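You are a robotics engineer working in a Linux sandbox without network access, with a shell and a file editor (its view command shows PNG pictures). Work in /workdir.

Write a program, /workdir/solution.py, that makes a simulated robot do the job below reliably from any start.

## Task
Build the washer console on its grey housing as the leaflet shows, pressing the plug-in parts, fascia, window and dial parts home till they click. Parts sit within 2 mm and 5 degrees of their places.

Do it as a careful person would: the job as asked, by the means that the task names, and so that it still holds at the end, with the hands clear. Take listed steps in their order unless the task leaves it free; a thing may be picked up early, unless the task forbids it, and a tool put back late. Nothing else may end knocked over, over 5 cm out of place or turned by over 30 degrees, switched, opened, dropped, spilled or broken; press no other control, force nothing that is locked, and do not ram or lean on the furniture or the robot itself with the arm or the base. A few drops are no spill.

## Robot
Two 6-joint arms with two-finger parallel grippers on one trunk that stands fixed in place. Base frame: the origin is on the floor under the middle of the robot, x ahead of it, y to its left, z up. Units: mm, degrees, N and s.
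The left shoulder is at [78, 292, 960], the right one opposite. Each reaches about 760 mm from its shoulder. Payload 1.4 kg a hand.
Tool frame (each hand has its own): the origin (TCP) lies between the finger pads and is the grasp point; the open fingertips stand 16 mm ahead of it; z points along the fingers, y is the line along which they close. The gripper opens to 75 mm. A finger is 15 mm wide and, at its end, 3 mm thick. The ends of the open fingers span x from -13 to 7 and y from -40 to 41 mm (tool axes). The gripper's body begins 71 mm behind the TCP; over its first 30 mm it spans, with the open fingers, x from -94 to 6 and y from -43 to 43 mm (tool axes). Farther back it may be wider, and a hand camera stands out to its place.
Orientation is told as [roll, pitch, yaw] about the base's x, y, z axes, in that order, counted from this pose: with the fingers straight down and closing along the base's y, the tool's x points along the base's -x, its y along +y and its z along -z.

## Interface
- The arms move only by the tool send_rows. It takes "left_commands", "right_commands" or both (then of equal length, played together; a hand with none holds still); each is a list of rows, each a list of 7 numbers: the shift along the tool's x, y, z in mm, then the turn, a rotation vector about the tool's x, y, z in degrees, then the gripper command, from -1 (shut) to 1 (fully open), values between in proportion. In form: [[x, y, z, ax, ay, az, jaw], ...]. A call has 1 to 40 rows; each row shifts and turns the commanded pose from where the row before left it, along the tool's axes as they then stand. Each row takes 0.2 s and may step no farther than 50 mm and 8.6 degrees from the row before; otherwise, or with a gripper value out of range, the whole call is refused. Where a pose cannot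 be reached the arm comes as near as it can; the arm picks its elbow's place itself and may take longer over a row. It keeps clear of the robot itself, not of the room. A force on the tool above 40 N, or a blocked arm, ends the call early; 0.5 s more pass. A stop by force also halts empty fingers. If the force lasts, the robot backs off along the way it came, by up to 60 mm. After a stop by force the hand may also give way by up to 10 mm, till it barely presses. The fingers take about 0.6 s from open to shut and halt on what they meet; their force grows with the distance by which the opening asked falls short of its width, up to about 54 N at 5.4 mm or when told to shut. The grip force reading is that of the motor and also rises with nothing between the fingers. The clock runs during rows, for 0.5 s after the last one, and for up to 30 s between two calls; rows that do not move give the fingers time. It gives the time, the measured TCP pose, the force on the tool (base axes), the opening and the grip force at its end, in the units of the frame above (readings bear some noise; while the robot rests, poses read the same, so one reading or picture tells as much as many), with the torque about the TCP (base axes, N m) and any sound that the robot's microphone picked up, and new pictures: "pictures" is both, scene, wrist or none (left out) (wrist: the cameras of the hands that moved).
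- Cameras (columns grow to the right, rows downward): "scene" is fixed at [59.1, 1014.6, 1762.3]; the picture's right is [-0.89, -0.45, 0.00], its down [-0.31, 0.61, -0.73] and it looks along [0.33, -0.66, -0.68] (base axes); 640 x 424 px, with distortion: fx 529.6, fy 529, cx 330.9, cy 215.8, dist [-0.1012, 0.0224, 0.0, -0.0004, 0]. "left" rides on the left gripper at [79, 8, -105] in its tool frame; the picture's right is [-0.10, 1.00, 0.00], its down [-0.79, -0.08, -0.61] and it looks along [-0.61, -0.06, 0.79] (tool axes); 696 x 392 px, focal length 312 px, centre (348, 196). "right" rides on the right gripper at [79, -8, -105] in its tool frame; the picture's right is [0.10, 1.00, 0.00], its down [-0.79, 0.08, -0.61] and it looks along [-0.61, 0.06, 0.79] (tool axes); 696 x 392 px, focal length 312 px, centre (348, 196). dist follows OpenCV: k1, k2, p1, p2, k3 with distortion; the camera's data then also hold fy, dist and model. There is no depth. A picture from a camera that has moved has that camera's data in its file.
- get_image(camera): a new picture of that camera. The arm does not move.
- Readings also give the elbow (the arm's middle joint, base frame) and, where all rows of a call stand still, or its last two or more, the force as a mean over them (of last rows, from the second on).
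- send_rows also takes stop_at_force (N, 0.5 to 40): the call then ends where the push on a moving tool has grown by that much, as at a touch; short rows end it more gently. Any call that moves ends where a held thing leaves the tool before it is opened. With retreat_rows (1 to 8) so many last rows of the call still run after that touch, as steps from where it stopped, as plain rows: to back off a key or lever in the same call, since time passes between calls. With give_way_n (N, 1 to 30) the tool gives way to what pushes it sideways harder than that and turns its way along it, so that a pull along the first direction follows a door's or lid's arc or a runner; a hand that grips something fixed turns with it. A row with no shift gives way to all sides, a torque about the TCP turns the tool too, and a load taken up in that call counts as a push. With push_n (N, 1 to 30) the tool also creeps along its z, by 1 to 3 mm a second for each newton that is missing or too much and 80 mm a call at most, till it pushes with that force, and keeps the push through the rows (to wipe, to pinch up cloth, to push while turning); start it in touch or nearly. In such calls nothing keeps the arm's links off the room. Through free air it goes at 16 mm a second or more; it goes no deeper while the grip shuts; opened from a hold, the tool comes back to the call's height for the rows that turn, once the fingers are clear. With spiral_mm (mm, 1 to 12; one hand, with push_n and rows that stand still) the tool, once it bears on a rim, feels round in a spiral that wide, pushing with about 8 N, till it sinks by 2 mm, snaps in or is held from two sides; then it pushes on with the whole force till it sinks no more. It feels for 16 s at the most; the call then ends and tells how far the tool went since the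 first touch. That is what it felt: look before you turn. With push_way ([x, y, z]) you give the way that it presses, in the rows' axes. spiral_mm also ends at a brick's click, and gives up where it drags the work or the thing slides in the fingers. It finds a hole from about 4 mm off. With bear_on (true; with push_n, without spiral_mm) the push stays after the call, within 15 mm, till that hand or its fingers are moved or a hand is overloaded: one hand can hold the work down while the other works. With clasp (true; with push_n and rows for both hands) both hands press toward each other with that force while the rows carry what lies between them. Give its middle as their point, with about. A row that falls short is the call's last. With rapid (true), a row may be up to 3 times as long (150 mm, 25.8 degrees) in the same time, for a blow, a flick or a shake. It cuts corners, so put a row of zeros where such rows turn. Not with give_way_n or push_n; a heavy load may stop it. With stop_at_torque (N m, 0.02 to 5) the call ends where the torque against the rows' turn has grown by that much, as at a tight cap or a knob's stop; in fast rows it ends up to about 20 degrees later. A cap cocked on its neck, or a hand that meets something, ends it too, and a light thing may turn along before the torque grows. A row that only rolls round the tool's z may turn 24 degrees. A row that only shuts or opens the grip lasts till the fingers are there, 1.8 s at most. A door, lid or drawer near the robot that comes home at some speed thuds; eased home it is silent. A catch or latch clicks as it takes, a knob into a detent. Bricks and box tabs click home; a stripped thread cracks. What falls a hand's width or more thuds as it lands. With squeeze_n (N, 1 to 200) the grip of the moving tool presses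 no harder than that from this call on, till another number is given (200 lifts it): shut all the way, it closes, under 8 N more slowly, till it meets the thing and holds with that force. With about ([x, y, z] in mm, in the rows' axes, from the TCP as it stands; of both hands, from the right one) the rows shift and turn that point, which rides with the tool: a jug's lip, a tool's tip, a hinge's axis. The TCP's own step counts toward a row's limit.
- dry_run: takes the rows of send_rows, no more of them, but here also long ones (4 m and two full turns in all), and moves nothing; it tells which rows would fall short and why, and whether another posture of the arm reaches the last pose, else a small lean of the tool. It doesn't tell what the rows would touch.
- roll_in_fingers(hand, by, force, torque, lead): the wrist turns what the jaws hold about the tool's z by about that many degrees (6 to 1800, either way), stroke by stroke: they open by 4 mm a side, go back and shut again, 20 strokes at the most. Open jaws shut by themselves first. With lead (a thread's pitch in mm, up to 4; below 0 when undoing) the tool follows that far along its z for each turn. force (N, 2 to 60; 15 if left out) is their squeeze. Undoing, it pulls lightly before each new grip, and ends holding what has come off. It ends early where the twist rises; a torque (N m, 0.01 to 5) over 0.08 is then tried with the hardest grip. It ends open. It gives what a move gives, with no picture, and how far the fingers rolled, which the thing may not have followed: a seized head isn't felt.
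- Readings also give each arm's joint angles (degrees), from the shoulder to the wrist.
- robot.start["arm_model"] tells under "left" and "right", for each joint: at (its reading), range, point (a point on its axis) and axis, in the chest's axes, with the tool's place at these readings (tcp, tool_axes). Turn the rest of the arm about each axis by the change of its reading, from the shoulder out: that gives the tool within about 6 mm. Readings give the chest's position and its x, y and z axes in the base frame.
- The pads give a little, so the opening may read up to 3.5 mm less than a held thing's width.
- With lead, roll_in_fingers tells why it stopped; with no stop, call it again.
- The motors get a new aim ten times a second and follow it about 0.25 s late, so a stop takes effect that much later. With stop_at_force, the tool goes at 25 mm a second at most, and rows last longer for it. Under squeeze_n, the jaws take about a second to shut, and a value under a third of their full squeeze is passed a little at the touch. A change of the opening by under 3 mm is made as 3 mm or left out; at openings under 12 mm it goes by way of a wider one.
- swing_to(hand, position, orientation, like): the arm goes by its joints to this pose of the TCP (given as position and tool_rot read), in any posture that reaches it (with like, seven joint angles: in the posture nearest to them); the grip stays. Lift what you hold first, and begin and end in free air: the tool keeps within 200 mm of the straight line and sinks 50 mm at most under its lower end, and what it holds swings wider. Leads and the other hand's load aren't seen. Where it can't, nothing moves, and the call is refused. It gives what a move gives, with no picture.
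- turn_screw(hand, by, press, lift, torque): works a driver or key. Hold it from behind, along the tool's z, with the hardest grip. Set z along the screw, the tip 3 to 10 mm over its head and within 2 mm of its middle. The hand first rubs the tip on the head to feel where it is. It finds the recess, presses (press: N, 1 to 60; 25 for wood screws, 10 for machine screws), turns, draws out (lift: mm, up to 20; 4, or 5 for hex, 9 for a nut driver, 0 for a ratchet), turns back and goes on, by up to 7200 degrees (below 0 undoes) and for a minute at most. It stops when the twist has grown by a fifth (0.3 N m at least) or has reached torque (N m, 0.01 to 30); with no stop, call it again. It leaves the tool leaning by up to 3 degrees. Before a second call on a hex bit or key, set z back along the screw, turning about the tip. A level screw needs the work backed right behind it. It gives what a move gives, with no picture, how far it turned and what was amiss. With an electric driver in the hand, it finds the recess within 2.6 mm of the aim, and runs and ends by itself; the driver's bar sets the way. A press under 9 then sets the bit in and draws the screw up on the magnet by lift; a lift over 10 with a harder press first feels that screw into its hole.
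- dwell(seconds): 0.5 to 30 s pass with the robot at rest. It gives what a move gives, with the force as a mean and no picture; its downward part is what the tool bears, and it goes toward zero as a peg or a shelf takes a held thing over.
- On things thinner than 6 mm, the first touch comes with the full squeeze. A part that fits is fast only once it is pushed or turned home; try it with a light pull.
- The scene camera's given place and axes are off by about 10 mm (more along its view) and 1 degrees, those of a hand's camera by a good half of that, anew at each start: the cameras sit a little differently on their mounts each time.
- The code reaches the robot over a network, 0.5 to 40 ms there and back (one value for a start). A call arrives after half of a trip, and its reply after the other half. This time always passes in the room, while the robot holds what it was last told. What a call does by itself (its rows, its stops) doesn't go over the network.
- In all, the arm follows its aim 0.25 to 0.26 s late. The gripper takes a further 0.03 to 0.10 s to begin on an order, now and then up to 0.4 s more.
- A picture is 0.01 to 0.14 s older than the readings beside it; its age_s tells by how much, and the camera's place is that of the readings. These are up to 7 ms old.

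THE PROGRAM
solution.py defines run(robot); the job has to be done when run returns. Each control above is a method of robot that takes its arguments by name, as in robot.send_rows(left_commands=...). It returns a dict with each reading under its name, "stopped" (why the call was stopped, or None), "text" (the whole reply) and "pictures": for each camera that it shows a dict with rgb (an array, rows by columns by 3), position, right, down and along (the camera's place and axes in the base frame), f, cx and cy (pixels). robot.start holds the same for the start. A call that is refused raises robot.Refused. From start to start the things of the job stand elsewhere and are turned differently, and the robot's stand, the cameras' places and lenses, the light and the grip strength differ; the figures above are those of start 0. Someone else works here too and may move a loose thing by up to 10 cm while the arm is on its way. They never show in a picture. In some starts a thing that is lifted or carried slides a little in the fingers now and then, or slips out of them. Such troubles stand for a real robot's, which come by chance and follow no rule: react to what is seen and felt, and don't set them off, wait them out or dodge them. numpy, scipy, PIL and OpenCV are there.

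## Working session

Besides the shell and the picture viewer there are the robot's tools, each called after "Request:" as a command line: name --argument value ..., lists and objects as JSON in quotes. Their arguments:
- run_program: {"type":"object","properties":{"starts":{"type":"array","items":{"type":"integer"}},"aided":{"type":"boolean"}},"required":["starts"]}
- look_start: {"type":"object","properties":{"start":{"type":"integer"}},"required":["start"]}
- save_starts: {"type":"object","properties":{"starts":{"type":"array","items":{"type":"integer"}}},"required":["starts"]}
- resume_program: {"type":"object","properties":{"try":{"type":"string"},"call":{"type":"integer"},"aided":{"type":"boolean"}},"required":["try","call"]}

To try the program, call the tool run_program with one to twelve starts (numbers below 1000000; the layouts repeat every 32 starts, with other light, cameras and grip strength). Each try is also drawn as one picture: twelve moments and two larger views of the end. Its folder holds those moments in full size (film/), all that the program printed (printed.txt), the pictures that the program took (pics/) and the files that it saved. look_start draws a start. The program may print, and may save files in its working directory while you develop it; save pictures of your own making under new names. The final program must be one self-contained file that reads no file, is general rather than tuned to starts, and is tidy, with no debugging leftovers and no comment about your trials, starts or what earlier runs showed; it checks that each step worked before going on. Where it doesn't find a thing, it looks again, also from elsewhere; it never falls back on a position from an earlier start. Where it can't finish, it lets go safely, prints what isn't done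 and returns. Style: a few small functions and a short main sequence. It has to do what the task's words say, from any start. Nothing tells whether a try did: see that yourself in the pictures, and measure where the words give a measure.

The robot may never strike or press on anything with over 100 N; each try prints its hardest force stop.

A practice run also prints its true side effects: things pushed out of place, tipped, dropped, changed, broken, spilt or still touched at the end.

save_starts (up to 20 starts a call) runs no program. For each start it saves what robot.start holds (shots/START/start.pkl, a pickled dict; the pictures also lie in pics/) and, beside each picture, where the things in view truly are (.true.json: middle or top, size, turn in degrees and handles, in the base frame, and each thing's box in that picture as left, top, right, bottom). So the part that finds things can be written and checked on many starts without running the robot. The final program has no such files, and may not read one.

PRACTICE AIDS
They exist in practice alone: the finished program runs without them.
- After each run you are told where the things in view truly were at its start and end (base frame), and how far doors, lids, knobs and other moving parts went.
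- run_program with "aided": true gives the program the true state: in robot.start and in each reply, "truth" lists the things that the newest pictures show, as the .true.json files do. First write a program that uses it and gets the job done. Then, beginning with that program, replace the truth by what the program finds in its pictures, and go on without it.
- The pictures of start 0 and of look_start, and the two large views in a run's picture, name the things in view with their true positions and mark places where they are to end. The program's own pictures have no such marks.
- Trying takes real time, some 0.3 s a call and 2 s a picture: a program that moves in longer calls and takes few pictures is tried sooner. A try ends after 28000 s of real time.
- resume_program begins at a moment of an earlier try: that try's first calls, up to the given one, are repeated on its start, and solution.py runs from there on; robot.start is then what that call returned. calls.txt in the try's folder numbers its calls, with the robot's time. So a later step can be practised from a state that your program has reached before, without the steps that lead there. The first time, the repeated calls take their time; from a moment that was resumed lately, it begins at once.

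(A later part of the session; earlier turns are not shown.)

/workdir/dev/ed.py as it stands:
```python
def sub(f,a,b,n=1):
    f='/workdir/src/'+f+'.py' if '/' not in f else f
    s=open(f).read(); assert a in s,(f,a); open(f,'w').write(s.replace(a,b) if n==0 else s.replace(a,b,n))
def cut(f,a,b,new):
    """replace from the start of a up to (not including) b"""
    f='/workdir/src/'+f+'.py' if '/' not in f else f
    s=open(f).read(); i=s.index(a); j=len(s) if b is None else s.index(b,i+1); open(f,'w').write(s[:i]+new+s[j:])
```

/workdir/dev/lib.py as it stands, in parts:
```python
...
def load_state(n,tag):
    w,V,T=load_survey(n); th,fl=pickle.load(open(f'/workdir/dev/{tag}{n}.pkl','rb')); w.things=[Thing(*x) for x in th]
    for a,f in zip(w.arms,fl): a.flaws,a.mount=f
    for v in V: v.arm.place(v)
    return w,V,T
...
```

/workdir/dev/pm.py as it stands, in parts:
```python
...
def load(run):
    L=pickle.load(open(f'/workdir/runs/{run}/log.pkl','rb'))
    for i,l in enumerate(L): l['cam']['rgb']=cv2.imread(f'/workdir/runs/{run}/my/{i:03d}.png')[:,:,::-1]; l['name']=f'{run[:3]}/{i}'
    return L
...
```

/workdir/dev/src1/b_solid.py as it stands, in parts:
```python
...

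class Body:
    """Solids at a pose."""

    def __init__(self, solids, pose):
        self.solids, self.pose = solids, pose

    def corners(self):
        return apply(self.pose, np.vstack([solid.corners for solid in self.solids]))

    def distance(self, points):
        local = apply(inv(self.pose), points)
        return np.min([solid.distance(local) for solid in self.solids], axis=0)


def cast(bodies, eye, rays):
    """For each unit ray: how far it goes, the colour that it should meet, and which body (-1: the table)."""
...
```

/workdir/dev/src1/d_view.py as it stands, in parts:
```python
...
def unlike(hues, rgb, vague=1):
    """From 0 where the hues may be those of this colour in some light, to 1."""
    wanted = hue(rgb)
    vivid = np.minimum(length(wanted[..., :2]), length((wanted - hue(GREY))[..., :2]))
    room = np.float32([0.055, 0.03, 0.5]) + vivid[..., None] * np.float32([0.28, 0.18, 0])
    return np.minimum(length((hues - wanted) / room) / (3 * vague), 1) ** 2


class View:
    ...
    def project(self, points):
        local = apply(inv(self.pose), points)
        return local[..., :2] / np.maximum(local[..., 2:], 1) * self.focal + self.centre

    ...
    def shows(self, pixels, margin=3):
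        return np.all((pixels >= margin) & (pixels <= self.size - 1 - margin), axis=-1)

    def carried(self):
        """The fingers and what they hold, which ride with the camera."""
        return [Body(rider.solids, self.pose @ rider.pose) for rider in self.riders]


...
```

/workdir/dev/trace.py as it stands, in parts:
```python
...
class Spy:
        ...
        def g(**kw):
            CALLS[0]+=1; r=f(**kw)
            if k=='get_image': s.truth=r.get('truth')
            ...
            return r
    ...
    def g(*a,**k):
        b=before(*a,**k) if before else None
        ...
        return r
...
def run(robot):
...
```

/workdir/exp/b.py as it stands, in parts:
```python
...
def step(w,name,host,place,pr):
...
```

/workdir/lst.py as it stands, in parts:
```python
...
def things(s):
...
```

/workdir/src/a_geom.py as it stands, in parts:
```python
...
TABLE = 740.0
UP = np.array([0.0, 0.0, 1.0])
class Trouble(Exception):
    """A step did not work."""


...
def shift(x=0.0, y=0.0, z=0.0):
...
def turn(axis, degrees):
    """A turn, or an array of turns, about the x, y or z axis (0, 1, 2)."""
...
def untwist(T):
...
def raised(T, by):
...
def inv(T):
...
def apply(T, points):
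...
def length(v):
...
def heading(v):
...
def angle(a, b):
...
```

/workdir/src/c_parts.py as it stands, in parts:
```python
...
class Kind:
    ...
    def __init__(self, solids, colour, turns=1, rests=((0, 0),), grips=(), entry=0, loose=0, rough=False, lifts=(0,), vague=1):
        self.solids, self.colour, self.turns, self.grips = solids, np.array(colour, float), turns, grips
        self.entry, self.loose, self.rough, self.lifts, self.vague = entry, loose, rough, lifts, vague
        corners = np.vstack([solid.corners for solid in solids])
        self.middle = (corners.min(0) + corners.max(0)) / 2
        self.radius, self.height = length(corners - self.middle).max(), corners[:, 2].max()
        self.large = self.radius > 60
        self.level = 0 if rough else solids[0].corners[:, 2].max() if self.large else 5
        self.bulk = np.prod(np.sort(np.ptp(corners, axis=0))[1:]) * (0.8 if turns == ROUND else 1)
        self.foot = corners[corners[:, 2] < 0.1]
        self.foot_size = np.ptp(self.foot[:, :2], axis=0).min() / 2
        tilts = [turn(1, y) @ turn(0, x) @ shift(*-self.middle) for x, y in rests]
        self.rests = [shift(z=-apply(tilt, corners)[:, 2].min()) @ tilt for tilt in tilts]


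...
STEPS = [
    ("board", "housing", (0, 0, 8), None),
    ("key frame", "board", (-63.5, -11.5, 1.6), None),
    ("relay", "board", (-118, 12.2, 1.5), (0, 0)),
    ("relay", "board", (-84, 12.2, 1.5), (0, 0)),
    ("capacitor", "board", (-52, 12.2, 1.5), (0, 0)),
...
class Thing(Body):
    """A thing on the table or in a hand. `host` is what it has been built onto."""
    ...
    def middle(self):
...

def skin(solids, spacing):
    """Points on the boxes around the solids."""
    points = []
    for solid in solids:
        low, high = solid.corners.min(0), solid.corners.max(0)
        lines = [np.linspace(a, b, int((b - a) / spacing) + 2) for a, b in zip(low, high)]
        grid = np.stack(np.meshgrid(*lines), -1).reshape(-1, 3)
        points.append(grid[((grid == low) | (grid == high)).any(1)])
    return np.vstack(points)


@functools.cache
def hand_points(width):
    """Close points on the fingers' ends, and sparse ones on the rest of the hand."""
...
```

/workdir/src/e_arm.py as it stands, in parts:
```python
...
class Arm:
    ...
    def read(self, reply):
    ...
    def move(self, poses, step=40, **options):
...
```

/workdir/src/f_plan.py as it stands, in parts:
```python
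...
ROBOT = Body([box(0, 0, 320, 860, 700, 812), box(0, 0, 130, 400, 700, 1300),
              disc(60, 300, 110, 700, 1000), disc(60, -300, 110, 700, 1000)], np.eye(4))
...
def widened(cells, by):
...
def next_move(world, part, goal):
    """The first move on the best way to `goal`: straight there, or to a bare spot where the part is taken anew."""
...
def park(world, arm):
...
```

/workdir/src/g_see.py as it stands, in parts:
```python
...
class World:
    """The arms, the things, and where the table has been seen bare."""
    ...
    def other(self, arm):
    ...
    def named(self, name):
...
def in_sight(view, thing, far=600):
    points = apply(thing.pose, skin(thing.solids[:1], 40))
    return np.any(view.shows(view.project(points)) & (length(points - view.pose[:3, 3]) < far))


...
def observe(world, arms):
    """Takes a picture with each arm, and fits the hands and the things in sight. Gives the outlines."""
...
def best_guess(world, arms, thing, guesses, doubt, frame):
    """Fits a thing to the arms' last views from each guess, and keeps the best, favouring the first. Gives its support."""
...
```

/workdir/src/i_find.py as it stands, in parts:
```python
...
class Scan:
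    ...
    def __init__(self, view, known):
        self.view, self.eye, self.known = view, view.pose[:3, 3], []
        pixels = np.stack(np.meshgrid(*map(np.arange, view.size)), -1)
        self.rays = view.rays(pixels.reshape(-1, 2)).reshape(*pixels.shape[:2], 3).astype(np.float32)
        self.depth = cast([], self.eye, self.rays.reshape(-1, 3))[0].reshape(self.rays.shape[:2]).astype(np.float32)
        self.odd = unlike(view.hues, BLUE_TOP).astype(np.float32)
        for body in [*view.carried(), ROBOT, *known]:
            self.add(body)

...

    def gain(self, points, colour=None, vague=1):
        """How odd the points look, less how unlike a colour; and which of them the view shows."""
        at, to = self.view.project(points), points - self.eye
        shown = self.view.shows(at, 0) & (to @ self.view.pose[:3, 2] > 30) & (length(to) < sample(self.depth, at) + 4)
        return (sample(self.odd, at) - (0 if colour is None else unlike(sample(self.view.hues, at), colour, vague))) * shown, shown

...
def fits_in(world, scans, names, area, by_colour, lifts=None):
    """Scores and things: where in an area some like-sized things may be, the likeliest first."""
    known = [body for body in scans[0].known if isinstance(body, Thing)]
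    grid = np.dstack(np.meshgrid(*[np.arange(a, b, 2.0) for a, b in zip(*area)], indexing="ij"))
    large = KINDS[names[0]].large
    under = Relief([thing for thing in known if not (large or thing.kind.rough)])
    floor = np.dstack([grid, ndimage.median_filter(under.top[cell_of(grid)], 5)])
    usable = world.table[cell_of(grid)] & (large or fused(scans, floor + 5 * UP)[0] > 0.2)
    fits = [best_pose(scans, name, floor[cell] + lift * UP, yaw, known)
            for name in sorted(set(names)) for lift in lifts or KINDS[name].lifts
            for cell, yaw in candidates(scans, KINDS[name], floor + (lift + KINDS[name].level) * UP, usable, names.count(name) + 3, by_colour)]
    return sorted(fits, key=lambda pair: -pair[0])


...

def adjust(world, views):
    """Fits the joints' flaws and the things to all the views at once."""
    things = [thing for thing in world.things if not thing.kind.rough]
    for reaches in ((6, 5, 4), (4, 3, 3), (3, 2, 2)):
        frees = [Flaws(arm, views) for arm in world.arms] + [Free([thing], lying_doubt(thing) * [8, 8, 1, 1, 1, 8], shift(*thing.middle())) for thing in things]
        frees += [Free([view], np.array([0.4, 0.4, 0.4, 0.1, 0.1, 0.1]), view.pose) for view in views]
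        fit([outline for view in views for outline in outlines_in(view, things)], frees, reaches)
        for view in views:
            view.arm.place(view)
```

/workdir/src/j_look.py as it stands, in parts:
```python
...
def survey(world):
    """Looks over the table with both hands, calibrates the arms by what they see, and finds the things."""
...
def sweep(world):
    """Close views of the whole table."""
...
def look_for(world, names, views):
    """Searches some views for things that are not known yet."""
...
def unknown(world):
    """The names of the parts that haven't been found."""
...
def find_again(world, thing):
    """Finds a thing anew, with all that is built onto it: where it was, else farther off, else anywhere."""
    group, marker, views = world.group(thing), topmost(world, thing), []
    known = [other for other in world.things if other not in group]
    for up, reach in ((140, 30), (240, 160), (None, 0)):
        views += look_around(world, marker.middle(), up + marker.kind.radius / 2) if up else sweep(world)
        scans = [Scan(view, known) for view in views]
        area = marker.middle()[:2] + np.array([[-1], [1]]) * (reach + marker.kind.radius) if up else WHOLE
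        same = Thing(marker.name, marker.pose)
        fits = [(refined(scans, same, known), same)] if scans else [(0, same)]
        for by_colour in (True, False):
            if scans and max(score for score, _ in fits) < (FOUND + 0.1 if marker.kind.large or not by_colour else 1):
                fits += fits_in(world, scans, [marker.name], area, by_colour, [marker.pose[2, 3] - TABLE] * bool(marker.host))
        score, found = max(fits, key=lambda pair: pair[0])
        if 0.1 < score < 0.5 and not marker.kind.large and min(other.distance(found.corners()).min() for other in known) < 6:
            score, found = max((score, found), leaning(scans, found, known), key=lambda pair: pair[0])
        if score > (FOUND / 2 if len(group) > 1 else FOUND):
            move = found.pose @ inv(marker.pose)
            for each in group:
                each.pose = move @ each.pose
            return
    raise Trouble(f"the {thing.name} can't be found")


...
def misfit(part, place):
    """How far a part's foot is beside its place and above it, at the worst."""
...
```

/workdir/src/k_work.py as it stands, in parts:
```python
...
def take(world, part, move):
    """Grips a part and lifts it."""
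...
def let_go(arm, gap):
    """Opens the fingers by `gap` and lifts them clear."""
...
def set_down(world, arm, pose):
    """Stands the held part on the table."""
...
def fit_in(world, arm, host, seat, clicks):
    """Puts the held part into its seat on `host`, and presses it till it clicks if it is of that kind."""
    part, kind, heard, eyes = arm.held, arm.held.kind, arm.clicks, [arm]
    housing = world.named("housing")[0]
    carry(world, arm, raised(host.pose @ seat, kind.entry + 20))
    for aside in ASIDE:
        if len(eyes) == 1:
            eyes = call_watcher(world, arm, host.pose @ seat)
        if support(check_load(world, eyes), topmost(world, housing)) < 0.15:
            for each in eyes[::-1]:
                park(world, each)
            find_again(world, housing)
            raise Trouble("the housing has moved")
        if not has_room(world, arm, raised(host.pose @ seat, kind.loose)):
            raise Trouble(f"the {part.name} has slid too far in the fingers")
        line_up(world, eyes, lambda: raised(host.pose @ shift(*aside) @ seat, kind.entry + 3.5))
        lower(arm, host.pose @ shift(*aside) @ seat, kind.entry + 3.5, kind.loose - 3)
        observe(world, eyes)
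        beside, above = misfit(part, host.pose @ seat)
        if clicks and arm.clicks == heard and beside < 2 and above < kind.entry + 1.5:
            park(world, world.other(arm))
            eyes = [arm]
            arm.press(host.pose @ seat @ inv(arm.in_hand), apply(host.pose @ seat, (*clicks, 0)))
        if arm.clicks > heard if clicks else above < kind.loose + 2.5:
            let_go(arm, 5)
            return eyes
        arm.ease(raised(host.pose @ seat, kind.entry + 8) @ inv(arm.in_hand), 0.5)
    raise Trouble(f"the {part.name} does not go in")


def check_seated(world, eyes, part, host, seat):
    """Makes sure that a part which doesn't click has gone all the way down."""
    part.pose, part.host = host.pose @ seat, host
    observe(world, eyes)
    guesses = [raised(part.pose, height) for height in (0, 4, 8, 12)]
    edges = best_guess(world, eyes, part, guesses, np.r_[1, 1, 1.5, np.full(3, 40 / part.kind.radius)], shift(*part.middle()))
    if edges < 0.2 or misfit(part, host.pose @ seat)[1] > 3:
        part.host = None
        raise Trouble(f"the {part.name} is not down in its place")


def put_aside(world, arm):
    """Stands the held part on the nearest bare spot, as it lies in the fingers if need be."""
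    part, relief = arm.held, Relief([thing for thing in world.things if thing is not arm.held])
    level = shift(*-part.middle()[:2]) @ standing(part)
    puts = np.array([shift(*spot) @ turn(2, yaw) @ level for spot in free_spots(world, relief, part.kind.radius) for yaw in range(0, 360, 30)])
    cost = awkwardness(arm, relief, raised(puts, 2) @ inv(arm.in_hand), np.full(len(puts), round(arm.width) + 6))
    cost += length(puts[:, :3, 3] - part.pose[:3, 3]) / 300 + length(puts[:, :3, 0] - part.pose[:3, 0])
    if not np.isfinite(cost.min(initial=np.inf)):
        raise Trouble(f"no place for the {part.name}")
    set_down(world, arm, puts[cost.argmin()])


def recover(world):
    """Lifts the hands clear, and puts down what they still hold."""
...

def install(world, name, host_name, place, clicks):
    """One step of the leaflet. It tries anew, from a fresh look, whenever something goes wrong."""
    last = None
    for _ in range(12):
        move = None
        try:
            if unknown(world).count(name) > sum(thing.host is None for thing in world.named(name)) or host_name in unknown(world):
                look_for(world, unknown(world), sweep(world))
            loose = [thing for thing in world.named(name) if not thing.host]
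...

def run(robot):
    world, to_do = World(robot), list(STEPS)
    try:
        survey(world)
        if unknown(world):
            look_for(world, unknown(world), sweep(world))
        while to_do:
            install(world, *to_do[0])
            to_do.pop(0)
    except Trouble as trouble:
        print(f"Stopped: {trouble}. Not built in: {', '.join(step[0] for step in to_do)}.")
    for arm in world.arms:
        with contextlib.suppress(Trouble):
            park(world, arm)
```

```bash
cd /workdir; cat > /tmp/e.py <<'E'
exec(open('/workdir/dev/ed.py').read())
cut('i_find','        for body in [*view.carried()','    def gain(','''        hidden = cast([*view.carried(), ROBOT], self.eye, self.rays[2::4, 2::4].reshape(-1, 3))[2] >= 0
        self.depth[widened(cv2.resize(hidden.reshape(self.depth[2::4, 2::4].shape).astype(np.uint8), view.size), 8) > 0] = 0
        for thing in known:
            self.add(thing)

    def add(self, thing):
        """Takes a thing as known. Nothing is looked for on things that aren't modelled closely."""
        self.known.append(thing)
        at = self.view.project(thing.corners())
        low, high = (np.clip(end, 0, self.view.size).astype(int) for end in (at.min(0) - 8, at.max(0) + 10))
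        part = slice(low[1], high[1]), slice(low[0], high[0])
        rays, depth, odd = self.rays[part], self.depth[part], self.odd[part]
        if odd.size and in_sight(self.view, thing, 2000):
            far, colour, which = (a.reshape(*odd.shape, -1) for a in cast([thing], self.eye, rays.reshape(-1, 3)))
            on = ((which[..., 0] == 0) & (far[..., 0] < depth)).astype(np.uint8)
            if thing.kind.rough:
                depth[widened(on, 7) > 0] = 0
            else:
                depth[on > 0] = far[on > 0, 0]
                odd[on > 0] = ndimage.minimum_filter(unlike(self.view.hues[part], colour, thing.kind.vague), 3)[on > 0] * 0.8
                odd[widened(on, 2) > on] *= 0.4

''')
sub('i_find','known = [body for body in scans[0].known if isinstance(body, Thing)]','known = scans[0].known')
sub('g_see','''    points = apply(thing.pose, skin(thing.solids[:1], 40))
    return np.any(view.shows(view.project(points)) & (length(points - view.pose[:3, 3]) < far))''','''    points = apply(thing.pose, thing.kind.skin)
    return np.any(view.shows(view.project(points), -10) & (length(points - view.pose[:3, 3]) < far))''')
s=open('/workdir/src/c_parts.py').read(); i=s.index('def skin('); j=s.index('@functools.cache\ndef hand_points'); sk=s[i:j]
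open('/workdir/src/c_parts.py','w').write(s[:i]+s[j:]); sub('b_solid','class Body:',sk+'class Body:')
sub('c_parts',"        self.foot = corners","        self.skin = skin(solids[:1], 40)\n        self.foot = corners")
cut('k_work','def install(','def run(','''def loose_part(world, name):
    """The nearest part of that name that isn't built in yet, freshly looked at."""
    if all(thing.host for thing in world.named(name)) or "housing" in unknown(world):
        look_for(world, unknown(world), sweep(world))
    loose = [thing for thing in world.named(name) if not thing.host]
    if not loose or "housing" in unknown(world):
        raise Lost(f"the {name if not loose else 'housing'} can't be found")
    part = min(loose, key=lambda thing: thing.middle()[0])
    find_again(world, part)
    return part


def carry_out(world, part, move, host, clicks):
    """Makes one move with a part. Gives whether it is built in then."""
    seat = inv(host.pose) @ raised(move.put, -part.kind.loose)
    try:
        take(world, part, move)
        if not move.final:
            set_down(world, move.arm, move.put)
            return False
        eyes = fit_in(world, move.arm, host, seat, clicks)
    except Trouble:
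        move.arm.setbacks.append(((move.put if move.arm.held else move.pick) @ move.grasp, 0.4))
        raise
    part.pose, part.host = host.pose @ seat, host
    with contextlib.suppress(Trouble):
        let_go(move.arm, 5)
        if not clicks and not is_seated(world, eyes, part):
            part.host = None
        park(world, world.other(move.arm))
    return part.host is host


def install(world, name, host_name, place, clicks):
    """One step of the leaflet. It begins anew, from a fresh look, whenever something goes wrong."""
    why = f"the {name} does not stay in its place"
    for _ in range(12):
        try:
            part, host = loose_part(world, name), world.named(host_name)[0]
            if carry_out(world, part, next_move(world, part, host.pose @ shift(*place)), host, clicks):
                return
        except Trouble as trouble:
            why = str(trouble)
            recover(world)
    raise Lost(why)


''')
cut('k_work','def check_seated(','def put_aside','''def is_seated(world, eyes, part):
    """Whether a part that doesn't click has gone all the way down to its place."""
    place = inv(part.host.pose) @ part.pose
    observe(world, eyes)
    guesses = [raised(part.pose, height) for height in (0, 4, 8, 12)]
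    edges = best_guess(world, eyes, part, guesses, np.r_[1, 1, 1.5, np.full(3, 40 / part.kind.radius)], shift(*part.middle()))
    return edges > 0.2 and misfit(part, part.host.pose @ place)[1] < 3


''')
sub('k_work','''            let_go(arm, 5)
            return eyes''','''            return eyes''')
cut('k_work','def run(',None,'''def run(robot):
    world, to_do = World(robot), list(STEPS)
    try:
        survey(world)
        while to_do:
            install(world, *to_do[0])
            to_do.pop(0)
    except (Trouble, Lost) as trouble:
        print(f"Stopped: {trouble}. Not built in: {', '.join(step[0] for step in to_do)}.")
    for arm in world.arms * 2:
        with contextlib.suppress(Trouble):
            park(world, arm)
''')
sub('a_geom','''    """A step did not work."""
''','''    """Something did not work, and may be tried again."""


class Lost(Exception):
    """The job can't be finished."""
''')
sub('j_look','''    raise Trouble(f"the {thing.name} can't be found")''','''    raise Lost(f"the {thing.name} can't be found")''')
sub('j_look','''        adjust(world, views)
''','''        adjust(world, views)
    if unknown(world):
        look_for(world, unknown(world), sweep(world))
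    for board in world.named("board") if not world.named("board rest") else ():
        if board.middle()[2] > TABLE + board.kind.middle[2] + 3:
            world.things.append(Thing("board rest", shift(*board.pose[:2, 3], TABLE) @ turn(2, heading(board.pose[:3, 0]))))
''')
E
python3 /tmp/e.py; export OMP_NUM_THREADS=1 OPENBLAS_NUM_THREADS=1; cat > /tmp/c.py <<'E'
exec(open('/workdir/dev/lib.py').read())
for n in (0,3,5,7,8,12,18,31):
    w,V,T=load_state(n,'gt'); b=w.named('board')[0]
    print(n,b.pose[:3,3],angle(b.pose[:3,2],UP),[untwist(inv(b.pose)@r.pose) for r in w.named('board rest')],[t['centre'] for t in T if 'rest' in t['name']])
E
python3 /tmp/c.py; python3 - <<'E'
import pickle,numpy as np
st=pickle.load(open('/workdir/runs/033_start1/cp_114.pkl','rb')); print([(n,p[:3,3].round(),p[:2,0].round(2)) for n,p,h in st['things'] if 'rest' in n])
E
python3 - <<'E'
import json,glob
for n in range(32):
    for f in glob.glob(f'/workdir/shots/{n}/pics/*scene.true.json'):
        d=json.load(open(f)); d=d if isinstance(d,list) else d['things']; g={t['name']:t for t in d}
        print(n,*[f"{k.split()[-1]} {g[k]['centre']} {g[k]['yaw']} {g[k]['tilt']}" for k in ('console housing','circuit board','console fascia') if k in g])
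E
```

```text
0 [420.73  99.46 752.3 ] 0.31625591827798877 [] []
3 [ 380.4  -107.38  752.29] 0.19499645177431893 [] []
5 [480.17   0.92 751.19] 2.4418745698885935 [] []
7 [355.57 385.89 740.61] 0.11084575880223912 [array([-259.2 , -130.65,   -0.39,    0.17,    0.05,   14.68])] []
8 [315.02  49.88 752.39] 0.12700762158350495 [] []
12 [ 249.27 -173.88  740.33] 0.07361633559058559 [array([ 223.84, -122.23,    0.06,    0.05,    0.13,   -1.43])] []
18 [ 343.22 -162.35  752.17] 0.19563153959943339 [] []
31 [351.1  -74.67 752.21] 0.15652554699534216 [] []
[('board rest', array([316.,   0., 740.]), array([0., 1.]))]
0 housing [525.0, 98.0, 749.0] -92.0 0 board [421.0, 101.0, 763.0] -99.0 0 fascia [639.0, 110.0, 756.0] -86.0 0
1 housing [410.0, 0.0, 749.0] -90.0 0 board [315.0, 0.0, 763.0] -90.0 0 fascia [490.0, -14.0, 756.0] -89.0 0
2 housing [423.0, -53.0, 749.0] -88.0 0 board [297.0, -45.0, 763.0] -106.0 0 fascia [505.0, -50.0, 756.0] -90.0 0
3 housing [465.0, -86.0, 749.0] -91.0 0 board [379.0, -108.0, 763.0] -95.0 0 fascia [555.0, -100.0, 756.0] -90.0 0
4 housing [525.0, -101.0, 749.0] -89.0 0 board [436.0, -82.0, 763.0] -93.0 0 fascia [605.0, -100.0, 756.0] -90.0 0
5 housing [567.0, 7.0, 749.0] -92.0 0 board [480.0, 2.0, 762.0] 91.0 2 fascia [676.0, 26.0, 756.0] -88.0 0
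6 housing [440.0, -101.0, 749.0] -92.0 0 board [337.0, -108.0, 763.0] -90.0 0 fascia [537.0, -196.0, 756.0] -94.0 0
7 housing [513.0, 109.0, 749.0] -94.0 0 board [355.0, 386.0, 751.0] 75.0 0 fascia [623.0, 132.0, 756.0] -89.0 0
8 housing [393.0, 52.0, 749.0] -88.0 0 board [315.0, 50.0, 763.0] -90.0 0 fascia [499.0, 71.0, 756.0] 84.0 0
9 housing [405.0, 34.0, 749.0] -92.0 0 board [281.0, 87.0, 763.0] -94.0 0 fascia [497.0, 63.0, 756.0] -86.0 0
10 housing [459.0, 9.0, 749.0] -91.0 0 board [342.0, 45.0, 763.0] -73.0 0 fascia [569.0, -7.0, 756.0] -92.0 0
11 housing [412.0, -4.0, 749.0] -95.0 0 board [323.0, 15.0, 763.0] -93.0 0 fascia [504.0, 1.0, 756.0] -91.0 0
12 housing [446.0, 59.0, 749.0] -86.0 0 board [249.0, -174.0, 751.0] 91.0 0 fascia [543.0, 46.0, 756.0] -90.0 0
13 housing [390.0, 22.0, 749.0] -92.0 0 board [287.0, 35.0, 763.0] -90.0 0 fascia [474.0, -19.0, 756.0] -90.0 0
14 housing [450.0, 14.0, 749.0] -94.0 0 board [351.0, -2.0, 763.0] -92.0 0 fascia [542.0, 5.0, 756.0] -93.0 0
15 housing [417.0, -18.0, 749.0] -85.0 0 board [324.0, 60.0, 762.0] -91.0 3 fascia [510.0, -23.0, 756.0] -90.0 0
16 housing [406.0, 110.0, 749.0] -88.0 0 board [323.0, 103.0, 763.0] -92.0 0 fascia [497.0, 112.0, 756.0] -93.0 0
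17 housing [449.0, -22.0, 749.0] -92.0 0 board [338.0, -49.0, 763.0] -93.0 0 fascia [596.0, 24.0, 756.0] 91.0 0
18 housing [443.0, -132.0, 749.0] -89.0 0 board [343.0, -163.0, 763.0] -95.0 0 fascia [523.0, -133.0, 756.0] -90.0 0
19 housing [449.0, -29.0, 749.0] -86.0 0 board [365.0, -50.0, 763.0] -90.0 0 fascia [558.0, -57.0, 756.0] -90.0 0
20 housing [398.0, -50.0, 749.0] -89.0 0 board [315.0, -50.0, 763.0] -90.0 0 fascia [547.0, -51.0, 756.0] -87.0 0
21 housing [515.0, 109.0, 749.0] -88.0 0 board [372.0, 114.0, 763.0] -88.0 0 fascia [605.0, 100.0, 756.0] -90.0 0
22 housing [448.0, 68.0, 749.0] -88.0 0 board [354.0, -57.0, 762.0] -87.0 4 fascia [530.0, 89.0, 756.0] -91.0 0
23 housing [402.0, -70.0, 749.0] -86.0 0 board [314.0, -87.0, 763.0] -93.0 0 fascia [560.0, 113.0, 756.0] -98.0 0
24 housing [461.0, -1.0, 749.0] -95.0 0 board [365.0, 11.0, 763.0] -85.0 0 fascia [555.0, 0.0, 756.0] -90.0 0
25 housing [510.0, -27.0, 749.0] -90.0 0 board [415.0, -48.0, 763.0] -85.0 0 fascia [595.0, -47.0, 756.0] -90.0 0
26 housing [478.0, 121.0, 749.0] -90.0 0 board [378.0, 87.0, 763.0] -89.0 0 fascia [570.0, 118.0, 756.0] -93.0 0
27 housing [420.0, -52.0, 749.0] -94.0 0 board [316.0, -94.0, 763.0] -89.0 0 fascia [505.0, -50.0, 756.0] -90.0 0
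28 housing [410.0, 60.0, 749.0] -89.0 0 board [320.0, 75.0, 763.0] -87.0 0 fascia [505.0, 50.0, 756.0] -90.0 0
29 housing [459.0, -73.0, 749.0] -88.0 0 board [359.0, -52.0, 763.0] -92.0 0 fascia [576.0, -32.0, 756.0] -103.0 0
30 housing [421.0, 17.0, 749.0] -93.0 0 board [315.0, 50.0, 763.0] -90.0 0 fascia [505.0, 50.0, 756.0] -90.0 0
31 housing [459.0, -103.0, 749.0] -96.0 0 board [350.0, -76.0, 763.0] -90.0 0 fascia [566.0, -99.0, 756.0] -88.0 0
```

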